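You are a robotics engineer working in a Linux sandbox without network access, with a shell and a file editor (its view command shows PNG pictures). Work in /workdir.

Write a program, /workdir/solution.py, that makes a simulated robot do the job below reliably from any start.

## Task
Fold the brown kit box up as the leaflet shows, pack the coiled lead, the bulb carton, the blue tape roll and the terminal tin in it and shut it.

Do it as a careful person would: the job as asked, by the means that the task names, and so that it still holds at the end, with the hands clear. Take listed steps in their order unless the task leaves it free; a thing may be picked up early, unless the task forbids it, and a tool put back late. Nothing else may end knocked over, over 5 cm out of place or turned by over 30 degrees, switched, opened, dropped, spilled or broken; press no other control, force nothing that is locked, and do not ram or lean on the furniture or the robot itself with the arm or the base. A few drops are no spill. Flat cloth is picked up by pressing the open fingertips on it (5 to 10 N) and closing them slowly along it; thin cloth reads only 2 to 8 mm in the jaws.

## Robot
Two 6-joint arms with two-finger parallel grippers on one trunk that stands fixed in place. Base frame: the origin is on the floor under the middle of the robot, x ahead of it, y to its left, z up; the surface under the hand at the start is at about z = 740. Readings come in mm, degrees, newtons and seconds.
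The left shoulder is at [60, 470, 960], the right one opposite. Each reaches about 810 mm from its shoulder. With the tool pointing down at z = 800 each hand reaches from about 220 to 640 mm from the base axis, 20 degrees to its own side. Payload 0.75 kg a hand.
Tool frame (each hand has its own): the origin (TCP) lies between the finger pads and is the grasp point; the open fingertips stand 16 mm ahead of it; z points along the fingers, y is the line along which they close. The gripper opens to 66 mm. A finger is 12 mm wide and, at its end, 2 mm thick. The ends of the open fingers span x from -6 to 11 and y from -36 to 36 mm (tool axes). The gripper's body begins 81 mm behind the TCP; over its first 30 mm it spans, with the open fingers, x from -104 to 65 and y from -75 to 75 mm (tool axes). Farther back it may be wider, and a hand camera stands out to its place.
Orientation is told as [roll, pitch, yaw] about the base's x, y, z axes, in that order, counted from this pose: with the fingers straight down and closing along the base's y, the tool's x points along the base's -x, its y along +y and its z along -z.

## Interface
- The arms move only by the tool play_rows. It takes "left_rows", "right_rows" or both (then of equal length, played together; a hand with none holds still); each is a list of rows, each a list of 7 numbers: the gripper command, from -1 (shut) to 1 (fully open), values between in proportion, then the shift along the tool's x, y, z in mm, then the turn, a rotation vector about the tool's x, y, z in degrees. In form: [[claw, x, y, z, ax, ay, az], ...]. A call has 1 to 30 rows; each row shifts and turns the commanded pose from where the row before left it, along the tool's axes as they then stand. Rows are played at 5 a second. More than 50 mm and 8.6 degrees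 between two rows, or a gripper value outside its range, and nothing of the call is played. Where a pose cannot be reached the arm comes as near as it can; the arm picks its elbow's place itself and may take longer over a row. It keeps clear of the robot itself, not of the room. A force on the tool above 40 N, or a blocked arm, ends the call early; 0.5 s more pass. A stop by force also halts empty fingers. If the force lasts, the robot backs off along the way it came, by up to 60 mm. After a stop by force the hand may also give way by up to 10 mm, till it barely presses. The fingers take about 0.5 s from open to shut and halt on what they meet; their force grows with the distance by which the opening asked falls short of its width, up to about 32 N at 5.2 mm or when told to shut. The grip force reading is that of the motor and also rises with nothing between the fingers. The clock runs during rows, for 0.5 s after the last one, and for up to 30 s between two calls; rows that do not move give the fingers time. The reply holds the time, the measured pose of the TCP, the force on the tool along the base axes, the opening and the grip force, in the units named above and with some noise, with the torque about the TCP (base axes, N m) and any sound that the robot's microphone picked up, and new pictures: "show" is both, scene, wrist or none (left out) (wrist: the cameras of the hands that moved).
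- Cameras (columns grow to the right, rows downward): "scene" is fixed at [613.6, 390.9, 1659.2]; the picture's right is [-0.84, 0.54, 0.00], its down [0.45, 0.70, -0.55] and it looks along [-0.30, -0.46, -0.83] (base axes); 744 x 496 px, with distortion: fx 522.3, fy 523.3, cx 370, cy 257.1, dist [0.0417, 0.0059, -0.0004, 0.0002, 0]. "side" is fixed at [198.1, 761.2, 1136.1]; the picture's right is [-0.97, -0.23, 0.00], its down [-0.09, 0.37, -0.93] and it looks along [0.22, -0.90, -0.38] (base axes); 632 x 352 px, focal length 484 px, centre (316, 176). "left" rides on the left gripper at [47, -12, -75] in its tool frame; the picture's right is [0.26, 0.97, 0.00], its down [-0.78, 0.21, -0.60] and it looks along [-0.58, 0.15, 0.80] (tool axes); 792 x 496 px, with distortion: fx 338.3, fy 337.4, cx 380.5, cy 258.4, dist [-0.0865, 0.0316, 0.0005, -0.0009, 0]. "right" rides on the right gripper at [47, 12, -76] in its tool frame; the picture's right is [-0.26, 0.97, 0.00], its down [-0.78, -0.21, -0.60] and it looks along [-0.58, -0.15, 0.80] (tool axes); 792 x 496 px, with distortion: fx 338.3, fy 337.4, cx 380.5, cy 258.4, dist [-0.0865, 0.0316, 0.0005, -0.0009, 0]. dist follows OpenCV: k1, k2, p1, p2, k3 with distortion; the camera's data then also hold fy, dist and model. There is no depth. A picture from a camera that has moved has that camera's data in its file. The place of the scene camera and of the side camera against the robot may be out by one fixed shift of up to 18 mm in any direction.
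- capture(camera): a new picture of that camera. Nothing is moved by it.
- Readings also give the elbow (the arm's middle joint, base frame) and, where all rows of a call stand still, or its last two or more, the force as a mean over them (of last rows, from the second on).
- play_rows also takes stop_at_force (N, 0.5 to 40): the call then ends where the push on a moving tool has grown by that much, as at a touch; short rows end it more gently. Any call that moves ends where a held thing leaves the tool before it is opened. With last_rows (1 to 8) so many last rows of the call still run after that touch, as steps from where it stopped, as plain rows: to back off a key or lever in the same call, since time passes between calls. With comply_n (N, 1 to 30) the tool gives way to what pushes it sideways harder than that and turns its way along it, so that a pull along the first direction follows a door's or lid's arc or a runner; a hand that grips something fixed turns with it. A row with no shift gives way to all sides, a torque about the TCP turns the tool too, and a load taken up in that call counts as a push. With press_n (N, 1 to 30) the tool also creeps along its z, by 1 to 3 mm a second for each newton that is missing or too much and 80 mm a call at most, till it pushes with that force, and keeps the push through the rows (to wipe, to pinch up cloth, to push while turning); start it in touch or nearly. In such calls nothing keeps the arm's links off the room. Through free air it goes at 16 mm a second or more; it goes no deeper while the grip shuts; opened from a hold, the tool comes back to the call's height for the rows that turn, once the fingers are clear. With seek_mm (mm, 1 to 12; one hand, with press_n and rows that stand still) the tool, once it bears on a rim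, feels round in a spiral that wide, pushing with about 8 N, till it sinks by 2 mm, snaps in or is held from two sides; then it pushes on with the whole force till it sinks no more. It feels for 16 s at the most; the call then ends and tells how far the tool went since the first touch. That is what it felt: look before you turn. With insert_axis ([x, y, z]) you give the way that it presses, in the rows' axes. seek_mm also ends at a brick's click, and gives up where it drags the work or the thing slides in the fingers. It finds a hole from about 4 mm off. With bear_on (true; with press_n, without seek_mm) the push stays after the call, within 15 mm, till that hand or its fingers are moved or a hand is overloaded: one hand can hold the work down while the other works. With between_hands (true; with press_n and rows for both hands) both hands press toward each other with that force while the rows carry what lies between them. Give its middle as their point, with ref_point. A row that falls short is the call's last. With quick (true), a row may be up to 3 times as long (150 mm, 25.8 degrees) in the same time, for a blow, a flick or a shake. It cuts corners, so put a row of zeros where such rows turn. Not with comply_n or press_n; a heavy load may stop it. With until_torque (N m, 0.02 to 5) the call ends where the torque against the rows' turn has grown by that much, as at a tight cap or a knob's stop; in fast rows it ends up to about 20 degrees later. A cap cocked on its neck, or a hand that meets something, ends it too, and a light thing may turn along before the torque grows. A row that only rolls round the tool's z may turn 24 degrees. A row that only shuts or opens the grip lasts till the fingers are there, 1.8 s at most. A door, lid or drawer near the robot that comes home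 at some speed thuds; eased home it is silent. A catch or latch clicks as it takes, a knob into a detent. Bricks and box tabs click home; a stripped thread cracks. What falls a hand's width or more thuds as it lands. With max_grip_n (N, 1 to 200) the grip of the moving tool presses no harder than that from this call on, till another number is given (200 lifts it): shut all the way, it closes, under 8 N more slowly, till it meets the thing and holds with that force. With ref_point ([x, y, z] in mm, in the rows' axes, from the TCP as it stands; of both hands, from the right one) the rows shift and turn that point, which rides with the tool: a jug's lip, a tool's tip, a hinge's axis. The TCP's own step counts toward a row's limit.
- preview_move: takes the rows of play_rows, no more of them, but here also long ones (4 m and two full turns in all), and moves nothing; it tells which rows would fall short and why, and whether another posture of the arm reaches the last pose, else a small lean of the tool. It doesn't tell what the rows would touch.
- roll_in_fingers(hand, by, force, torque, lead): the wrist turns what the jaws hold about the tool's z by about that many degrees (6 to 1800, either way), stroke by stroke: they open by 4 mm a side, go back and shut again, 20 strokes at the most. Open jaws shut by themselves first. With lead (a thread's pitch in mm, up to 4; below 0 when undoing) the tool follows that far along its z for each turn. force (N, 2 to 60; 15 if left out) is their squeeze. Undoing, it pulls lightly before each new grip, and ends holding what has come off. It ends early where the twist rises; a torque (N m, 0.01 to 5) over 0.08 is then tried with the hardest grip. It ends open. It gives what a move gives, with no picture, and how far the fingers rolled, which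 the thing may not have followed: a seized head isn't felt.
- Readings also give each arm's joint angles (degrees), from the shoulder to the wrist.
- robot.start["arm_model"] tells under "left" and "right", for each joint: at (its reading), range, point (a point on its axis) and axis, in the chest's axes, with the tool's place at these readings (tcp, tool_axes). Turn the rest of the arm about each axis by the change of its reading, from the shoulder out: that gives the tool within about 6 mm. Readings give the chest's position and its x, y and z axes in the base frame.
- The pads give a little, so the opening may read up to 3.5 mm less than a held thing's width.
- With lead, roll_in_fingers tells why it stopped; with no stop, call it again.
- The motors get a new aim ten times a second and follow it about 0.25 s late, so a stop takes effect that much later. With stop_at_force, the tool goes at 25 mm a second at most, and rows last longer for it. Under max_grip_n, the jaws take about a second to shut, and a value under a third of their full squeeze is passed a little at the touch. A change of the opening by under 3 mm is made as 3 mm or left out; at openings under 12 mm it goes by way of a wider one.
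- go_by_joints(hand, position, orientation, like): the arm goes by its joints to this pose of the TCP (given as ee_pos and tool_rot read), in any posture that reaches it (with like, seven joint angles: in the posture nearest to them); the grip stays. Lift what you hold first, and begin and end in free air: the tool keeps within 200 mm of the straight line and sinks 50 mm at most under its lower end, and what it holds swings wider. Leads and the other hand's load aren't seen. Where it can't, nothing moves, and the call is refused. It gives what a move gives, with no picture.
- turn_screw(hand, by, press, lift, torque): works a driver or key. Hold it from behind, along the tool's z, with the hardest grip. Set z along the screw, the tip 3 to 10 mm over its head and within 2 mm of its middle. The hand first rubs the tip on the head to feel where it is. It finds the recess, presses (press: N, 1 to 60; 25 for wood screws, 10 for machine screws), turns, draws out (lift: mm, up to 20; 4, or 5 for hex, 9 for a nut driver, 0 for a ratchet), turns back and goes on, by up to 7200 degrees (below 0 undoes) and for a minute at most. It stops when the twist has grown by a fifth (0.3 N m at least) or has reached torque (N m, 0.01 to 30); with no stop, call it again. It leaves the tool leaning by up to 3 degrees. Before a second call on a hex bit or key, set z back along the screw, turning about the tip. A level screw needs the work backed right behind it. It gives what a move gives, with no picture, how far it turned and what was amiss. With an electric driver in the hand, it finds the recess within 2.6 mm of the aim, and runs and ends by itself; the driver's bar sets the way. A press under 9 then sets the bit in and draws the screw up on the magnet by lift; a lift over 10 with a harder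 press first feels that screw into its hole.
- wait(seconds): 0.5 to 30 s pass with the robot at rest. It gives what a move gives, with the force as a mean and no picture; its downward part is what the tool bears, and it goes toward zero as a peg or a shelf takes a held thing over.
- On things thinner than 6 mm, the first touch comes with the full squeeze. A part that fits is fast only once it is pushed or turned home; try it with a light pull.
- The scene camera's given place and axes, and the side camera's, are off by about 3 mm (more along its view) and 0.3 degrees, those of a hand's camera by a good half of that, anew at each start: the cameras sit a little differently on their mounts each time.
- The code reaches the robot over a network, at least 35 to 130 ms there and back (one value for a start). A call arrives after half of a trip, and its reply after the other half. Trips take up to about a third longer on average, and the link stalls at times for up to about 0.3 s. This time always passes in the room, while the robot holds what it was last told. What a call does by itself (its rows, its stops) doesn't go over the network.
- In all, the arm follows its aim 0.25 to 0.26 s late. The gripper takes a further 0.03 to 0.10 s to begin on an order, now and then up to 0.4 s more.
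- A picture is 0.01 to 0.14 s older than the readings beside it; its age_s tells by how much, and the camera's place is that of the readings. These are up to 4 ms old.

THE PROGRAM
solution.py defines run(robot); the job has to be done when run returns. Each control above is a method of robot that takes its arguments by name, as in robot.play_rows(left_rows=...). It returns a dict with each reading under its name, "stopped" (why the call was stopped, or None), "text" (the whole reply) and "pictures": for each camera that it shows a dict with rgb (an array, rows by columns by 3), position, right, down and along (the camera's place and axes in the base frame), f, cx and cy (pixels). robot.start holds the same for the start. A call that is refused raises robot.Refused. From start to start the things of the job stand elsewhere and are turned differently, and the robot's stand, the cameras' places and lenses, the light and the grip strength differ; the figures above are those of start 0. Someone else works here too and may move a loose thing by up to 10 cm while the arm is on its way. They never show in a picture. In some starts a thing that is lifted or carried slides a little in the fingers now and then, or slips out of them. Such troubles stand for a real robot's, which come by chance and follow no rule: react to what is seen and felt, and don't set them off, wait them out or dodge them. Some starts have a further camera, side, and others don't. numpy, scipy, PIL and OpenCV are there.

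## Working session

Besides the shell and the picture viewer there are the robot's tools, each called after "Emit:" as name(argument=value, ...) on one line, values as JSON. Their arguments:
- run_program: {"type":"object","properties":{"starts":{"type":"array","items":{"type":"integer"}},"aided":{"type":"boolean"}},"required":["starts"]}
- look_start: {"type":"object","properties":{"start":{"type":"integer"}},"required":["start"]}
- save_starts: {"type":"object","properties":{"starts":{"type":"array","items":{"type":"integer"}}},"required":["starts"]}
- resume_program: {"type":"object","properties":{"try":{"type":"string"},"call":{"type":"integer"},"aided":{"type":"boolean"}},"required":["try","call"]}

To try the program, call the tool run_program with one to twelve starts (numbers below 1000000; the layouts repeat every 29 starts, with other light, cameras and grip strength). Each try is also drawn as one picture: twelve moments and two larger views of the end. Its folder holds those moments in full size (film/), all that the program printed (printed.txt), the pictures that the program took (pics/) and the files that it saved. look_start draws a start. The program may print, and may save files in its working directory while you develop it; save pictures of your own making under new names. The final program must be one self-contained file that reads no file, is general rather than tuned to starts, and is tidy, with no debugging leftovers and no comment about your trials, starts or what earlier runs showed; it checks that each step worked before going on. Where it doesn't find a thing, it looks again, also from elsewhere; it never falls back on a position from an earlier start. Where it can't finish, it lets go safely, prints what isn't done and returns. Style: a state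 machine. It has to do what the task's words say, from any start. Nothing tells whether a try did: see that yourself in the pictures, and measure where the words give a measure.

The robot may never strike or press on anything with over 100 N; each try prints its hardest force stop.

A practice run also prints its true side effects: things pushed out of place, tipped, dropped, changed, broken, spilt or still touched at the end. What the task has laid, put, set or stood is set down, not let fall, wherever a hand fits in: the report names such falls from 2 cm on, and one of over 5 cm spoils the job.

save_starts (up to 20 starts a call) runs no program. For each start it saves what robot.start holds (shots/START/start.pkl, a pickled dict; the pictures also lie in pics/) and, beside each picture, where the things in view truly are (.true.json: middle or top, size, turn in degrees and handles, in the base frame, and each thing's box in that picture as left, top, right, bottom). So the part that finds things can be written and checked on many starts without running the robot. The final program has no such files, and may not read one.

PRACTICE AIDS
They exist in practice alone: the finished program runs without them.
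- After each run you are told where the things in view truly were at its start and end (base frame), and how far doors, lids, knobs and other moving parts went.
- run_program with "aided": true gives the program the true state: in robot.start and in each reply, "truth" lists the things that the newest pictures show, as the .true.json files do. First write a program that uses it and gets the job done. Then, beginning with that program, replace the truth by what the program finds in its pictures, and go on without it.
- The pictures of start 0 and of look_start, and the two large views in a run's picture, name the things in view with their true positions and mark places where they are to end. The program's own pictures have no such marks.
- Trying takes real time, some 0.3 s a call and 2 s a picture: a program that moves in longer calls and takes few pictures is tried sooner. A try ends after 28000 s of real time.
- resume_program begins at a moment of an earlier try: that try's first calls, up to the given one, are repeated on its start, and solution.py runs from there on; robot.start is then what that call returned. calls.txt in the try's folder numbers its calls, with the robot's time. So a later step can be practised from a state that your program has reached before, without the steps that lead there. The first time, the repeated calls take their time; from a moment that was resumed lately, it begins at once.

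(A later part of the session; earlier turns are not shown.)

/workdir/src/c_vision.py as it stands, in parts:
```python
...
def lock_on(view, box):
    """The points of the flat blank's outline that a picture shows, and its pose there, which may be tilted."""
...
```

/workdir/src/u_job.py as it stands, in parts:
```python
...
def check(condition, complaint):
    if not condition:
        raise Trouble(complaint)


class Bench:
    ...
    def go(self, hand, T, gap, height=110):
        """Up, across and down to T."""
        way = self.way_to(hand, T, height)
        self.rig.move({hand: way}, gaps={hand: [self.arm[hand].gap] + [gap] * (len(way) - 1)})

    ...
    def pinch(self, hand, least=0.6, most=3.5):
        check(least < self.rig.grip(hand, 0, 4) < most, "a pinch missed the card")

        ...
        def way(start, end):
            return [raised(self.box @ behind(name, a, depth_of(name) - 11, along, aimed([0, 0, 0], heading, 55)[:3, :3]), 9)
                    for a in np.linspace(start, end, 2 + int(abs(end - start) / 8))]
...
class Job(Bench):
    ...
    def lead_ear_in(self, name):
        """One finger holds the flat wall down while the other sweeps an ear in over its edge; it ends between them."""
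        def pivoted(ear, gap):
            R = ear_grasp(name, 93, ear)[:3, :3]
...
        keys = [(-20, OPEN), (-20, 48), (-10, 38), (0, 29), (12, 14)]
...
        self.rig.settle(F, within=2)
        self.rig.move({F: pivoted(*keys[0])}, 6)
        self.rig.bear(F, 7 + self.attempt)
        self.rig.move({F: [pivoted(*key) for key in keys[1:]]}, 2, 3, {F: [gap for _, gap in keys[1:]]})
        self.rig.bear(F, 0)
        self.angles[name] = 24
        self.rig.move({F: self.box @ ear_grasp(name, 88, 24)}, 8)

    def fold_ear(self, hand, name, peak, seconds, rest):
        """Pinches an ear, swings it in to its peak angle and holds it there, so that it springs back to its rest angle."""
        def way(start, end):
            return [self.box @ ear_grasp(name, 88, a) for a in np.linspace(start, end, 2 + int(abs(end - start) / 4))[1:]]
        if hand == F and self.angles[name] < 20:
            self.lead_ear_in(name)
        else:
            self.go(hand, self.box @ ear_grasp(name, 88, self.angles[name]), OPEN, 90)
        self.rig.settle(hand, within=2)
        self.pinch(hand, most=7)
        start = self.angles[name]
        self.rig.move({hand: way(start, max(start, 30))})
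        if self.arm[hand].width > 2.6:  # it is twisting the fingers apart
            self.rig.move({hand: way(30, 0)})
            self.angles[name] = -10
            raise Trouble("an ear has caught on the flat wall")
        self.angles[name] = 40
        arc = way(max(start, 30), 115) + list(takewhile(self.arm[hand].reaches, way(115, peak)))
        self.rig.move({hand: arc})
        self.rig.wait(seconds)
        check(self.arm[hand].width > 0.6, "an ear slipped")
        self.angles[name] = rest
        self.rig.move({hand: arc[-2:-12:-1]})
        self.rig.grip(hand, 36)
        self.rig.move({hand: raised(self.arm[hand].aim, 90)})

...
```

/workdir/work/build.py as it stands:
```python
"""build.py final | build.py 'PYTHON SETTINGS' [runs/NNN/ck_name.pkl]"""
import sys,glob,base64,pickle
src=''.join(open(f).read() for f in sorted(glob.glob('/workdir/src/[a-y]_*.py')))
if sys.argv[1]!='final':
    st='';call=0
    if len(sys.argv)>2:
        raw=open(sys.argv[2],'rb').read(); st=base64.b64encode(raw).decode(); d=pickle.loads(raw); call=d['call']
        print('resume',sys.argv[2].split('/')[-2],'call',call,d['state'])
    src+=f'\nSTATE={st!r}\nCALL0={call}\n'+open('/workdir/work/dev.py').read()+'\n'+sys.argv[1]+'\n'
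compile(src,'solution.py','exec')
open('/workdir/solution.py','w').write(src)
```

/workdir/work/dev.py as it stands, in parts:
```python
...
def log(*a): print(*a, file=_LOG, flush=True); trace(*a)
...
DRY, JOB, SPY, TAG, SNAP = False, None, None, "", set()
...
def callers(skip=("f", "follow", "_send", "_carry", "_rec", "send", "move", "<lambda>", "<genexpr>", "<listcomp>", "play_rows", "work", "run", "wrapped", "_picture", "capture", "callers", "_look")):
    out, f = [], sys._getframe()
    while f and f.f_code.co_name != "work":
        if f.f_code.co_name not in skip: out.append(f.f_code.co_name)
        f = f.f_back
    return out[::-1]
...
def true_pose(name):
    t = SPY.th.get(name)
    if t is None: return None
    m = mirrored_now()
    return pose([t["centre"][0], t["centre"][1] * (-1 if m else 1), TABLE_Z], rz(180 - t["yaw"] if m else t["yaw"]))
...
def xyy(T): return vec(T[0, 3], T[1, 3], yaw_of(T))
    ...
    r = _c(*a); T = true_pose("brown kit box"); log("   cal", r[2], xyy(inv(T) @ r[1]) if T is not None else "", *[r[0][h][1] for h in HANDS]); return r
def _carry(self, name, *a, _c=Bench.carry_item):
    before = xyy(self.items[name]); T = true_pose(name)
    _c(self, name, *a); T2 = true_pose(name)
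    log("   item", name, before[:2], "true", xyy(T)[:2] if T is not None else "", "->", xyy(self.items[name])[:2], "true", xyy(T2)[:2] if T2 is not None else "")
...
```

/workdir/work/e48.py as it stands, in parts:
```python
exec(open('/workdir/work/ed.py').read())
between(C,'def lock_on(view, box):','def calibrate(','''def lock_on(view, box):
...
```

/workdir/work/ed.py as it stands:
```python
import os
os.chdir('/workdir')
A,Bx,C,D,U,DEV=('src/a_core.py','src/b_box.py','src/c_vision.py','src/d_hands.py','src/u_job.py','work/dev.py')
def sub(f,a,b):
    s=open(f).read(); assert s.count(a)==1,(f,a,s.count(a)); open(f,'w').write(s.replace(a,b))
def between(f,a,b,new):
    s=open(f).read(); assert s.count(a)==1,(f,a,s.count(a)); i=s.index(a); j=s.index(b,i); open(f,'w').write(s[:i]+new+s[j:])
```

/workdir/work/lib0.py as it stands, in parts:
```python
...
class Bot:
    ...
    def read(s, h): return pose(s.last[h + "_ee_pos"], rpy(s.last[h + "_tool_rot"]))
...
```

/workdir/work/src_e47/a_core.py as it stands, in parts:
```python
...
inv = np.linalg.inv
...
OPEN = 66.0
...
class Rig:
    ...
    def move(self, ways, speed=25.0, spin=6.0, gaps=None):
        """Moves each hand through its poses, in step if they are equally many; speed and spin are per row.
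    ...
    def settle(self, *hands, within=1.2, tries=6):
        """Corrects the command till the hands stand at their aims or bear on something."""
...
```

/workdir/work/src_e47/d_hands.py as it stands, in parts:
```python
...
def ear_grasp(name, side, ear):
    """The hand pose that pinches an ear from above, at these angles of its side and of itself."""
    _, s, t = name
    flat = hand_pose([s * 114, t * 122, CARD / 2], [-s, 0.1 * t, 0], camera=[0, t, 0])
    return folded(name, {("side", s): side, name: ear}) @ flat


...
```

```bash
cd /workdir; python3 - <<'EOF'
exec(open('/workdir/work/ed.py').read())
sub(U,'''        self.angles[name] = 24
        self.rig.move({F: self.box @ ear_grasp(name, 88, 24)}, 8)
''','')
between(U,'''        if hand == F and self.angles[name] < 20:''','''        self.angles[name] = 40\n''','''        start = self.angles[name]
        if hand == F and start < 24:
            self.lead_ear_in(name)
            start = 24
            self.rig.move({F: self.box @ ear_grasp(name, 88, start)}, 8)
        else:
            self.go(hand, self.box @ ear_grasp(name, 88, start), OPEN, 90)
        self.rig.settle(hand, within=2)
        self.pinch(hand)
        self.rig.move({hand: way(start, max(start, 30))})
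        check(self.arm[hand].width < 2.6, "an ear has caught on the flat wall")  # that twists the fingers apart
''')
sub(DEV,'''def _carry(self''','''def lock_on(v, box, _l=lock_on):
    r = _l(v, box)
    if "crease_front" in callers():
        T, d = true_pose("brown kit box"), inv(box) @ r[1]
        log("   tipped", len(r[0][0]), "slide", xyy(d), "tilt", round(math.degrees(math.acos(r[1][2, 2]))), "err", (xyy(r[1]) - xyy(T) + 180) % 360 - 180 if T is not None else "", SPY.th.get("brown kit box", {}).get("tilt"))
    return r
def _carry(self''')
EOF
grep -n "def lead_ear_in" -A48 src/u_job.py; python3 work/build.py "SNAP=set()
STOP='roll the front wall in'"
```

```text
476:    def lead_ear_in(self, name):
477-        """One finger holds the flat wall down while the other sweeps an ear in over its edge; it ends between them."""
478-        def pivoted(ear, gap):
479-            R = ear_grasp(name, 93, ear)[:3, :3]
480-            return self.box @ pose(vec(name[1] * 57, -123, CARD) + R[:, 1] * np.sign(R[2, 1]) * gap / 2, R)
481-        keys = [(-20, OPEN), (-20, 48), (-10, 38), (0, 29), (12, 14)]
482-        self.go(F, shifted(pivoted(*keys[0]), 0, 0, 12), OPEN, 90)
483-        self.rig.settle(F, within=2)
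484-        self.rig.move({F: pivoted(*keys[0])}, 6)
485-        self.rig.bear(F, 7 + self.attempt)
486-        self.rig.move({F: [pivoted(*key) for key in keys[1:]]}, 2, 3, {F: [gap for _, gap in keys[1:]]})
487-        self.rig.bear(F, 0)
488-
489-    def fold_ear(self, hand, name, peak, seconds, rest):
490-        """Pinches an ear, swings it in to its peak angle and holds it there, so that it springs back to its rest angle."""
491-        def way(start, end):
492-            return [self.box @ ear_grasp(name, 88, a) for a in np.linspace(start, end, 2 + int(abs(end - start) / 4))[1:]]
493-        start = self.angles[name]
494-        if hand == F and start < 24:
495-            self.lead_ear_in(name)
496-            start = 24
497-            self.rig.move({F: self.box @ ear_grasp(name, 88, start)}, 8)
498-        else:
499-            self.go(hand, self.box @ ear_grasp(name, 88, start), OPEN, 90)
500-        self.rig.settle(hand, within=2)
501-        self.pinch(hand)
502-        self.rig.move({hand: way(start, max(start, 30))})
503-        check(self.arm[hand].width < 2.6, "an ear has caught on the flat wall")  # that twists the fingers apart
504-        self.angles[name] = 40
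505-        arc = way(max(start, 30), 115) + list(takewhile(self.arm[hand].reaches, way(115, peak)))
506-        self.rig.move({hand: arc})
507-        self.rig.wait(seconds)
508-        check(self.arm[hand].width > 0.6, "an ear slipped")
509-        self.angles[name] = rest
510-        self.rig.move({hand: arc[-2:-12:-1]})
511-        self.rig.grip(hand, 36)
512-        self.rig.move({hand: raised(self.arm[hand].aim, 90)})
513-
514-    def fold_ears(self, hand):
515-        t = int(SIGN[hand])
516-        self.leave_box(self.on_table(385, 0))
517-        self.hold(OTHER[hand], (0, -50 * t), 90 * t)
518-        for name in [("ear", s, t) for s in (FAR, NEAR) if self.angles["ear", s, t] < 60]:
519-            if hand == F:
520-                self.flatten_front()
521-                self.fold_ear(F, name, 140, 5, 81)
522-            else:  # back ears that stand out would wedge the back wall
523-                self.fold_ear(B, name, 150, 25, 88)
524-        self.let_up(OTHER[hand])
```

Emit:
run_program(starts=[123,14,28,18,24,117], aided=true)

```text
start 123: the program ran to its end; ended at 624 s after 269 calls; force stops 0; side effects: none; picture: runs/081_start123/film.png
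truly, at the start (base frame, mm): brown kit box middle [467.0, -9.0, 741.0], turned 166.0 degrees; coiled lead middle [319.0, 206.0, 750.0], turned -110.0 degrees; brown kit box inside top [467.0, -10.0, 742.0], turned 166.0 degrees; bulb carton middle [545.0, 248.0, 754.0], turned -24.0 degrees; blue tape roll middle [642.0, 240.0, 749.0], turned 16.0 degrees; terminal tin middle [501.0, -426.0, 750.0], turned -54.0 degrees; brown kit box right back ear middle [331.0, -90.0, 741.0], turned to 0.0 degrees (shut 90.0, open 0.0); brown kit box right front ear middle [384.0, 127.0, 741.0], turned to -0.0 degrees (shut 90.0, open 0.0); brown kit box right lid wing middle [314.0, -201.0, 741.0], turned to 0.0 degrees (shut 90.0, open 0.0); brown kit box back wall middle [440.0, -117.0, 741.0], turned to -0.0 degrees (shut 90.0, open 0.0); brown kit box inner wall middle [507.0, 156.0, 741.0], turned to -0.0 degrees (shut 90.0, open 0.0); brown kit box right side middle [358.0, 18.0, 741.0], turned to -0.0 degrees (shut 90.0, open 0.0); brown kit box wall top middle [501.0, 128.0, 741.0], turned to -0.0 degrees (shut 90.0, open 0.0); brown kit box front wall middle [494.0, 100.0, 741.0], turned to -0.0 degrees (shut 90.0, open 0.0); brown kit box lid middle [415.0, -222.0, 741.0], turned to 0.0 degrees (shut 90.0, open 0.0); brown kit box left back ear middle [550.0, -144.0, 741.0], turned to 0.0 degrees (shut 90.0, open 0.0)
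truly, at the end (base frame, mm): brown kit box middle [395.0, 1.0, 741.0], turned 176.0 degrees; coiled lead middle [457.0, 340.0, 750.0], turned -85.0 degrees; brown kit box inside top [395.0, -1.0, 742.0], turned 176.0 degrees; bulb carton middle [568.0, 330.0, 754.0], turned -14.0 degrees; blue tape roll middle [642.0, 240.0, 749.0], turned 16.0 degrees; terminal tin middle [501.0, -426.0, 750.0], turned -54.0 degrees; brown kit box right front ear middle [342.0, 92.0, 768.0], turned to 81.0 degrees (shut 90.0, open 0.0); brown kit box right back ear middle [332.0, -79.0, 768.0], turned to 87.6 degrees (shut 90.0, open 0.0); brown kit box inner wall middle [406.0, 169.0, 749.0], turned to -0.6 degrees (shut 90.0, open 0.0); brown kit box left back ear middle [449.0, -86.0, 768.0], turned to 89.4 degrees (shut 90.0, open 0.0); brown kit box wall top middle [404.0, 142.0, 742.0], turned to 15.4 degrees (shut 90.0, open 0.0); brown kit box back wall middle [388.0, -111.0, 741.0], turned to -0.0 degrees (shut 90.0, open 0.0); brown kit box left front ear middle [459.0, 84.0, 768.0], turned to 81.8 degrees (shut 90.0, open 0.0); brown kit box front wall middle [402.0, 113.0, 741.0], turned to 0.0 degrees (shut 90.0, open 0.0); brown kit box lid middle [382.0, -218.0, 741.0], turned to 0.0 degrees (shut 90.0, open 0.0); brown kit box right lid wing middle [279.0, -215.0, 741.0], turned to 0.1 degrees (shut 90.0, open 0.0)
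truly, parts that move: brown kit box right back ear turns from 90 (shut) to 0 (open) degrees: 0 at the start, -26.1 to 146.5 on the way, 87.6 at the end; brown kit box right front ear turns from 90 (shut) to 0 (open) degrees: -0 at the start, -26.2 to 139.5 on the way, 81 at the end; brown kit box right lid wing turns from 90 (shut) to 0 (open) degrees: 0 at the start, 0 to 0.1 on the way, 0.1 at the end; brown kit box back wall turns from 90 (shut) to 0 (open) degrees: -0 at the start, -1 to 4.7 on the way, -0 at the end; brown kit box inner wall turns from 90 (shut) to 0 (open) degrees: -0 at the start, -3.3 to 2.3 on the way, -0.6 at the end; brown kit box right side turns from 90 (shut) to 0 (open) degrees: -0 at the start, -11.4 to 146.9 on the way, 87.8 at the end; brown kit box wall top turns from 90 (shut) to 0 (open) degrees: -0 at the start, -0.5 to 59.4 on the way, 15.4 at the end; brown kit box front wall turns from 90 (shut) to 0 (open) degrees: -0 at the start, -0.9 to 3.1 on the way, 0 at the end

start 14: the program ran to its end; ended at 760 s after 344 calls; force stops 0; side effects: none; picture: runs/081_start14/film.png
truly, at the start (base frame, mm): brown kit box middle [448.0, -132.0, 741.0], turned 159.0 degrees; coiled lead middle [426.0, 118.0, 750.0], turned 132.0 degrees; brown kit box inside top [448.0, -133.0, 742.0], turned 159.0 degrees; bulb carton middle [449.0, 233.0, 754.0], turned -30.0 degrees; blue tape roll middle [529.0, 129.0, 749.0], turned -43.0 degrees; terminal tin middle [507.0, -481.0, 750.0], turned -83.0 degrees; brown kit box right back ear middle [303.0, -195.0, 741.0], turned to 0.0 degrees (shut 90.0, open 0.0); brown kit box right side middle [343.0, -91.0, 741.0], turned to -0.0 degrees (shut 90.0,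 open 0.0); brown kit box back wall middle [408.0, -236.0, 741.0], turned to -0.0 degrees (shut 90.0, open 0.0); brown kit box right front ear middle [384.0, 13.0, 741.0], turned to -0.0 degrees (shut 90.0, open 0.0); brown kit box right lid wing middle [272.0, -303.0, 741.0], turned to 0.0 degrees (shut 90.0, open 0.0); brown kit box lid middle [369.0, -336.0, 741.0], turned to -0.0 degrees (shut 90.0, open 0.0); brown kit box inner wall middle [510.0, 26.0, 741.0], turned to -0.0 degrees (shut 90.0, open 0.0); brown kit box front wall middle [489.0, -27.0, 741.0], turned to -0.0 degrees (shut 90.0, open 0.0); brown kit box wall top middle [499.0, 0.0, 741.0], turned to -0.0 degrees (shut 90.0, open 0.0); brown kit box left back ear middle [513.0, -276.0, 741.0], turned to 0.0 degrees (shut 90.0, open 0.0)
truly, at the end (base frame, mm): brown kit box middle [406.0, -8.0, 741.0], turned 176.0 degrees; coiled lead middle [416.0, 403.0, 750.0], turned 168.0 degrees; brown kit box inside top [406.0, -10.0, 743.0], turned 176.0 degrees; bulb carton middle [474.0, 333.0, 754.0], turned -17.0 degrees; blue tape roll middle [595.0, 311.0, 749.0], turned -24.0 degrees; terminal tin middle [507.0, -481.0, 750.0], turned -83.0 degrees; brown kit box right front ear middle [354.0, 85.0, 769.0], turned to 77.6 degrees (shut 90.0, open 0.0); brown kit box right back ear middle [341.0, -88.0, 769.0], turned to 86.0 degrees (shut 90.0, open 0.0); brown kit box inner wall middle [419.0, 159.0, 757.0], turned to -0.4 degrees (shut 90.0, open 0.0); brown kit box wall top middle [417.0, 132.0, 747.0], turned to 15.1 degrees (shut 90.0, open 0.0); brown kit box left back ear middle [460.0, -97.0, 770.0], turned to 85.9 degrees (shut 90.0, open 0.0); brown kit box front wall middle [415.0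, 103.0, 744.0], turned to 5.2 degrees (shut 90.0, open 0.0); brown kit box left front ear middle [473.0, 74.0, 770.0], turned to 81.0 degrees (shut 90.0, open 0.0); brown kit box back wall middle [398.0, -120.0, 741.0], turned to -0.0 degrees (shut 90.0, open 0.0); brown kit box lid middle [390.0, -227.0, 741.0], turned to 0.0 degrees (shut 90.0, open 0.0); brown kit box right lid wing middle [287.0, -223.0, 741.0], turned to 0.2 degrees (shut 90.0, open 0.0)
truly, parts that move: brown kit box right back ear turns from 90 (shut) to 0 (open) degrees: 0 at the start, -72.6 to 144 on the way, 86 at the end; brown kit box right side turns from 90 (shut) to 0 (open) degrees: -0 at the start, -10.5 to 159.9 on the way, 87.1 at the end; brown kit box back wall turns from 90 (shut) to 0 (open) degrees: -0 at the start, -1.6 to 4.5 on the way, -0 at the end; brown kit box right front ear turns from 90 (shut) to 0 (open) degrees: -0 at the start, -68 to 133.8 on the way, 77.6 at the end; brown kit box right lid wing turns from 90 (shut) to 0 (open) degrees: 0 at the start, 0 to 0.2 on the way, 0.2 at the end; brown kit box lid turns from 90 (shut) to 0 (open) degrees: -0 at the start, -0.3 to 0.3 on the way, 0 at the end; brown kit box inner wall turns from 90 (shut) to 0 (open) degrees: -0 at the start, -2.1 to 1.8 on the way, -0.4 at the end; brown kit box front wall turns from 90 (shut) to 0 (open) degrees: -0 at the start, -0.1 to 9.8 on the way, 5.2 at the end
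calibrate the arms: the pictures of the flat box don't agree

start 28: the program ran to its end; ended at 610 s after 261 calls; force stops 0; side effects: none; picture: runs/081_start28/film.png
truly, at the start (base frame, mm): brown kit box middle [476.0, -33.0, 741.0], turned 178.0 degrees; coiled lead middle [406.0, 234.0, 750.0], turned 59.0 degrees; brown kit box inside top [476.0, -34.0, 742.0], turned 178.0 degrees; bulb carton middle [517.0, 368.0, 754.0], turned -83.0 degrees; blue tape roll middle [528.0, 222.0, 749.0], turned -41.0 degrees; terminal tin middle [602.0, -460.0, 750.0], turned -84.0 degrees; brown kit box right back ear middle [359.0, -140.0, 741.0], turned to 0.0 degrees (shut 90.0, open 0.0); brown kit box right side middle [363.0, -29.0, 741.0], turned to -0.0 degrees (shut 90.0, open 0.0); brown kit box right front ear middle [368.0, 83.0, 741.0], turned to -0.0 degrees (shut 90.0, open 0.0); brown kit box right lid wing middle [364.0, -252.0, 741.0], turned to 0.0 degrees (shut 90.0, open 0.0); brown kit box inner wall middle [482.0, 137.0, 741.0], turned to -0.0 degrees (shut 90.0, open 0.0); brown kit box back wall middle [471.0, -145.0, 741.0], turned to -0.0 degrees (shut 90.0, open 0.0); brown kit box wall top middle [481.0, 108.0, 741.0], turned to -0.0 degrees (shut 90.0, open 0.0); brown kit box front wall middle [480.0, 79.0, 741.0], turned to -0.0 degrees (shut 90.0, open 0.0); brown kit box lid middle [467.0, -252.0, 741.0], turned to 0.0 degrees (shut 90.0, open 0.0); brown kit box left back ear middle [584.0, -148.0, 741.0], turned to 0.0 degrees (shut 90.0, open 0.0)
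truly, at the end (base frame, mm): brown kit box middle [413.0, 4.0, 741.0], turned 179.0 degrees; coiled lead middle [432.0, 392.0, 750.0], turned 83.0 degrees; brown kit box inside top [413.0, 2.0, 742.0], turned 179.0 degrees; bulb carton middle [517.0, 368.0, 754.0], turned -83.0 degrees; blue tape roll middle [601.0, 400.0, 749.0], turned -21.0 degrees; terminal tin middle [602.0, -460.0, 750.0], turned -84.0 degrees; brown kit box right front ear middle [357.0, 92.0, 768.0], turned to 80.9 degrees (shut 90.0, open 0.0); brown kit box right back ear middle [353.0, -80.0, 768.0], turned to 84.9 degrees (shut 90.0, open 0.0); brown kit box inner wall middle [417.0, 172.0, 750.0], turned to -1.2 degrees (shut 90.0, open 0.0); brown kit box left back ear middle [471.0, -81.0, 769.0], turned to 89.0 degrees (shut 90.0, open 0.0); brown kit box wall top middle [416.0, 145.0, 743.0], turned to 15.7 degrees (shut 90.0, open 0.0); brown kit box left front ear middle [474.0, 89.0, 769.0], turned to 82.0 degrees (shut 90.0, open 0.0); brown kit box back wall middle [411.0, -108.0, 741.0], turned to 0.0 degrees (shut 90.0, open 0.0); brown kit box front wall middle [416.0, 116.0, 742.0], turned to 0.7 degrees (shut 90.0, open 0.0); brown kit box lid middle [409.0, -216.0, 741.0], turned to -0.0 degrees (shut 90.0, open 0.0); brown kit box right lid wing middle [306.0, -217.0, 741.0], turned to 0.1 degrees (shut 90.0, open 0.0)
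truly, parts that move: brown kit box right back ear turns from 90 (shut) to 0 (open) degrees: 0 at the start, -33.2 to 142.3 on the way, 84.9 at the end; brown kit box right side turns from 90 (shut) to 0 (open) degrees: -0 at the start, -12.1 to 149.3 on the way, 87.9 at the end; brown kit box right front ear turns from 90 (shut) to 0 (open) degrees: -0 at the start, -33.2 to 139.1 on the way, 80.9 at the end; brown kit box right lid wing turns from 90 (shut) to 0 (open) degrees: 0 at the start, 0 to 0.2 on the way, 0.1 at the end; brown kit box inner wall turns from 90 (shut) to 0 (open) degrees: -0 at the start, -3.9 to 2.4 on the way, -1.2 at the end; brown kit box back wall turns from 90 (shut) to 0 (open) degrees: -0 at the start, -0.2 to 5 on the way, 0 at the end; brown kit box wall top turns from 90 (shut) to 0 (open) degrees: -0 at the start, -0.1 to 55.6 on the way, 15.7 at the end; brown kit box front wall turns from 90 (shut) to 0 (open) degrees: -0 at the start, -0.1 to 4.9 on the way, 0.7 at the end

start 18: the program ran to its end; ended at 645 s after 293 calls; force stops 0; side effects: none; picture: runs/081_start18/film.png
truly, at the start (base frame, mm): brown kit box middle [446.0, -155.0, 741.0], turned 12.0 degrees; coiled lead middle [467.0, 327.0, 750.0], turned 56.0 degrees; brown kit box inside top [446.0, -154.0, 742.0], turned 12.0 degrees; bulb carton middle [351.0, 255.0, 754.0], turned -172.0 degrees; blue tape roll middle [604.0, 241.0, 749.0], turned 159.0 degrees; terminal tin middle [322.0, -500.0, 750.0], turned -69.0 degrees; brown kit box lid flap middle [377.0, 160.0, 741.0], turned to 0.0 degrees (shut 90.0, open 0.0); brown kit box lid middle [399.0, 59.0, 741.0], turned to 0.0 degrees (shut 90.0, open 0.0); brown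 kit box left back ear middle [313.0, -70.0, 741.0], turned to 0.0 degrees (shut 90.0, open 0.0); brown kit box left side middle [336.0, -179.0, 741.0], turned to -0.0 degrees (shut 90.0, open 0.0); brown kit box right lid wing middle [499.0, 85.0, 741.0], turned to 0.0 degrees (shut 90.0, open 0.0); brown kit box left lid wing middle [298.0, 41.0, 741.0], turned to 0.0 degrees (shut 90.0, open 0.0); brown kit box back wall middle [422.0, -46.0, 741.0], turned to -0.0 degrees (shut 90.0, open 0.0); brown kit box left front ear middle [361.0, -289.0, 741.0], turned to -0.0 degrees (shut 90.0, open 0.0); brown kit box front wall middle [470.0, -265.0, 741.0], turned to -0.0 degrees (shut 90.0, open 0.0); brown kit box right back ear middle [532.0, -22.0, 741.0], turned to 0.0 degrees (shut 90.0, open 0.0)
truly, at the end (base frame, mm): brown kit box middle [390.0, -2.0, 741.0], turned 0.0 degrees; coiled lead middle [525.0, 397.0, 750.0], turned 67.0 degrees; brown kit box inside top [390.0, -1.0, 743.0], turned 0.0 degrees; bulb carton middle [351.0, 457.0, 754.0], turned -138.0 degrees; blue tape roll middle [601.0, 445.0, 749.0], turned 179.0 degrees; terminal tin middle [322.0, -500.0, 750.0], turned -69.0 degrees; brown kit box left back ear middle [332.0, 83.0, 768.0], turned to 84.6 degrees (shut 90.0, open 0.0); brown kit box left front ear middle [331.0, -90.0, 768.0], turned to 80.2 degrees (shut 90.0, open 0.0); brown kit box inner wall middle [389.0, -171.0, 752.0], turned to -0.7 degrees (shut 90.0, open 0.0); brown kit box wall top middle [389.0, -143.0, 744.0], turned to 15.1 degrees (shut 90.0, open 0.0); brown kit box right back ear middle [450.0, 81.0, 769.0], turned to 88.4 degrees (shut 90.0, open 0.0); brown kit box right front ear middle [448.0,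 -90.0, 769.0], turned to 82.3 degrees (shut 90.0, open 0.0); brown kit box back wall middle [391.0, 109.0, 741.0], turned to -0.0 degrees (shut 90.0, open 0.0); brown kit box front wall middle [389.0, -115.0, 742.0], turned to 1.6 degrees (shut 90.0, open 0.0); brown kit box lid middle [392.0, 217.0, 741.0], turned to 0.0 degrees (shut 90.0, open 0.0); brown kit box left lid wing middle [289.0, 221.0, 741.0], turned to 0.2 degrees (shut 90.0, open 0.0)
truly, parts that move: brown kit box lid flap turns from 90 (shut) to 0 (open) degrees: 0 at the start, 0 to 0.2 on the way, 0.2 at the end; brown kit box lid turns from 90 (shut) to 0 (open) degrees: 0 at the start, -0.2 to 0.1 on the way, 0 at the end; brown kit box left back ear turns from 90 (shut) to 0 (open) degrees: 0 at the start, -27.7 to 141.7 on the way, 84.6 at the end; brown kit box left side turns from 90 (shut) to 0 (open) degrees: -0 at the start, -11.6 to 148.2 on the way, 88.6 at the end; brown kit box right lid wing turns from 90 (shut) to 0 (open) degrees: 0 at the start, 0 to 1.2 on the way, 1.1 at the end; brown kit box left lid wing turns from 90 (shut) to 0 (open) degrees: 0 at the start, 0 to 0.3 on the way, 0.2 at the end; brown kit box back wall turns from 90 (shut) to 0 (open) degrees: -0 at the start, -0.3 to 4.6 on the way, -0 at the end; brown kit box left front ear turns from 90 (shut) to 0 (open) degrees: -0 at the start, -27.7 to 137.9 on the way, 80.2 at the end

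start 24: the program ran to its end; ended at 642 s after 285 calls; force stops 0; side effects: none; picture: runs/081_start24/film.png
truly, at the start (base frame, mm): brown kit box middle [432.0, -51.0, 741.0], turned 173.0 degrees; coiled lead middle [551.0, 259.0, 750.0], turned -21.0 degrees; brown kit box inside top [432.0, -53.0, 742.0], turned 173.0 degrees; bulb carton middle [468.0, 216.0, 754.0], turned 120.0 degrees; blue tape roll middle [344.0, 300.0, 749.0], turned -144.0 degrees; terminal tin middle [589.0, -418.0, 750.0], turned -132.0 degrees; brown kit box right side middle [320.0, -37.0, 741.0], turned to -0.0 degrees (shut 90.0, open 0.0); brown kit box right back ear middle [307.0, -148.0, 741.0], turned to 0.0 degrees (shut 90.0, open 0.0); brown kit box back wall middle [418.0, -163.0, 741.0], turned to -0.0 degrees (shut 90.0, open 0.0); brown kit box right front ear middle [335.0, 74.0, 741.0], turned to -0.0 degrees (shut 90.0, open 0.0); brown kit box right lid wing middle [303.0, -260.0, 741.0], turned to 0.0 degrees (shut 90.0, open 0.0); brown kit box front wall middle [446.0, 60.0, 741.0], turned to -0.0 degrees (shut 90.0, open 0.0); brown kit box lid middle [405.0, -269.0, 741.0], turned to 0.0 degrees (shut 90.0, open 0.0); brown kit box left side middle [544.0, -65.0, 741.0], turned to -0.0 degrees (shut 90.0, open 0.0); brown kit box wall top middle [450.0, 89.0, 741.0], turned to -0.0 degrees (shut 90.0, open 0.0); brown kit box left back ear middle [530.0, -176.0, 741.0], turned to 0.0 degrees (shut 90.0, open 0.0)
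truly, at the end (base frame, mm): brown kit box middle [398.0, 1.0, 741.0], turned 178.0 degrees; coiled lead middle [530.0, 335.0, 750.0], turned -13.0 degrees; brown kit box inside top [398.0, -1.0, 742.0], turned 178.0 degrees; bulb carton middle [450.0, 375.0, 754.0], turned 139.0 degrees; blue tape roll middle [362.0, 405.0, 749.0], turned -124.0 degrees; terminal tin middle [589.0, -418.0, 750.0], turned -132.0 degrees; brown kit box right front ear middle [342.0, 91.0, 768.0], turned to 78.8 degrees (shut 90.0, open 0.0); brown kit box right back ear middle [337.0, -82.0, 768.0], turned to 85.1 degrees (shut 90.0, open 0.0); brown kit box inner wall middle [403.0, 170.0, 750.0], turned to -0.6 degrees (shut 90.0, open 0.0); brown kit box wall top middle [402.0, 142.0, 743.0], turned to 14.7 degrees (shut 90.0, open 0.0); brown kit box left back ear middle [454.0, -84.0, 769.0], turned to 89.0 degrees (shut 90.0, open 0.0); brown kit box left front ear middle [459.0, 86.0, 769.0], turned to 82.5 degrees (shut 90.0, open 0.0); brown kit box front wall middle [401.0, 113.0, 742.0], turned to 0.7 degrees (shut 90.0, open 0.0); brown kit box back wall middle [395.0, -111.0, 741.0], turned to 0.0 degrees (shut 90.0, open 0.0); brown kit box lid middle [391.0, -219.0, 741.0], turned to -0.0 degrees (shut 90.0, open 0.0); brown kit box right lid wing middle [288.0, -219.0, 741.0], turned to 0.1 degrees (shut 90.0, open 0.0)
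truly, parts that move: brown kit box right side turns from 90 (shut) to 0 (open) degrees: -0 at the start, -6.6 to 150.2 on the way, 88 at the end; brown kit box right back ear turns from 90 (shut) to 0 (open) degrees: 0 at the start, -36.8 to 142.6 on the way, 85.1 at the end; brown kit box back wall turns from 90 (shut) to 0 (open) degrees: -0 at the start, -0.8 to 4.9 on the way, 0 at the end; brown kit box right front ear turns from 90 (shut) to 0 (open) degrees: -0 at the start, -36.8 to 135.6 on the way, 78.8 at the end; brown kit box right lid wing turns from 90 (shut) to 0 (open) degrees: 0 at the start, 0 to 0.1 on the way, 0.1 at the end; brown kit box front wall turns from 90 (shut) to 0 (open) degrees: -0 at the start, -0.4 to 3.4 on the way, 0.7 at the end; brown kit box lid turns from 90 (shut) to 0 (open) degrees: 0 at the start, -0.2 to 0.2 on the way, -0 at the end; brown kit box left side turns from 90 (shut) to 0 (open) degrees: -0 at the start, -0 to 162 on the way, 87.5 at the end

start 117: the program ran to its end; ended at 677 s after 329 calls; force stops 0; side effects: none; picture: runs/081_start117/film.png
truly, at the start (base frame, mm): brown kit box middle [471.0, -14.0, 741.0], turned 171.0 degrees; coiled lead middle [480.0, 296.0, 750.0], turned -116.0 degrees; brown kit box inside top [471.0, -15.0, 742.0], turned 171.0 degrees; bulb carton middle [702.0, 255.0, 754.0], turned 148.0 degrees; blue tape roll middle [596.0, 220.0, 749.0], turned -6.0 degrees; terminal tin middle [361.0, -446.0, 750.0], turned -57.0 degrees; brown kit box right front ear middle [378.0, 115.0, 741.0], turned to -0.0 degrees (shut 90.0, open 0.0); brown kit box inner wall middle [498.0, 154.0, 741.0], turned to -0.0 degrees (shut 90.0, open 0.0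); brown kit box wall top middle [493.0, 126.0, 741.0], turned to -0.0 degrees (shut 90.0, open 0.0); brown kit box right back ear middle [343.0, -106.0, 741.0], turned to 0.0 degrees (shut 90.0, open 0.0); brown kit box front wall middle [489.0, 97.0, 741.0], turned to -0.0 degrees (shut 90.0, open 0.0); brown kit box right side middle [360.0, 4.0, 741.0], turned to -0.0 degrees (shut 90.0, open 0.0); brown kit box right lid wing middle [334.0, -218.0, 741.0], turned to 0.0 degrees (shut 90.0, open 0.0); brown kit box back wall middle [453.0, -124.0, 741.0], turned to -0.0 degrees (shut 90.0, open 0.0); brown kit box left front ear middle [600.0, 79.0, 741.0], turned to -0.0 degrees (shut 90.0, open 0.0); brown kit box lid middle [436.0, -230.0, 741.0], turned to 0.0 degrees (shut 90.0, open 0.0)
truly, at the end (base frame, mm): brown kit box middle [399.0, 6.0, 741.0], turned 178.0 degrees; coiled lead middle [474.0, 362.0, 750.0], turned -107.0 degrees; brown kit box inside top [398.0, 5.0, 743.0], turned 178.0 degrees; bulb carton middle [592.0, 331.0, 754.0], turned 151.0 degrees; blue tape roll middle [555.0, 411.0, 749.0], turned 9.0 degrees; terminal tin middle [361.0, -446.0, 750.0], turned -57.0 degrees; brown kit box right front ear middle [343.0, 95.0, 768.0], turned to 81.2 degrees (shut 90.0, open 0.0); brown kit box right back ear middle [337.0, -77.0, 768.0], turned to 85.3 degrees (shut 90.0, open 0.0); brown kit box inner wall middle [404.0, 175.0, 750.0], turned to -0.7 degrees (shut 90.0, open 0.0); brown kit box wall top middle [403.0, 147.0, 742.0], turned to 15.0 degrees (shut 90.0, open 0.0); brown kit box left back ear middle [454.0, -78.0, 768.0], turned to 89.9 degrees (shut 90.0, open 0.0); brown kit box left front ear middle [459.0, 91.0,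 768.0], turned to 82.2 degrees (shut 90.0, open 0.0); brown kit box front wall middle [402.0, 118.0, 741.0], turned to 0.4 degrees (shut 90.0, open 0.0); brown kit box back wall middle [395.0, -106.0, 741.0], turned to -0.0 degrees (shut 90.0, open 0.0); brown kit box lid middle [392.0, -213.0, 741.0], turned to 0.0 degrees (shut 90.0, open 0.0); brown kit box right lid wing middle [289.0, -213.0, 741.0], turned to 0.1 degrees (shut 90.0, open 0.0)
truly, parts that move: brown kit box right front ear turns from 90 (shut) to 0 (open) degrees: -0 at the start, -27.7 to 139.8 on the way, 81.2 at the end; brown kit box inner wall turns from 90 (shut) to 0 (open) degrees: -0 at the start, -3.3 to 5.6 on the way, -0.7 at the end; brown kit box wall top turns from 90 (shut) to 0 (open) degrees: -0 at the start, -0.4 to 54.3 on the way, 15 at the end; brown kit box right back ear turns from 90 (shut) to 0 (open) degrees: 0 at the start, -27.7 to 142.8 on the way, 85.3 at the end; brown kit box front wall turns from 90 (shut) to 0 (open) degrees: -0 at the start, -2.5 to 1.7 on the way, 0.4 at the end; brown kit box right side turns from 90 (shut) to 0 (open) degrees: -0 at the start, -7.1 to 148 on the way, 88.2 at the end; brown kit box right lid wing turns from 90 (shut) to 0 (open) degrees: 0 at the start, 0 to 0.1 on the way, 0.1 at the end; brown kit box back wall turns from 90 (shut) to 0 (open) degrees: -0 at the start, -1.5 to 4.6 on the way, -0 at the end
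```

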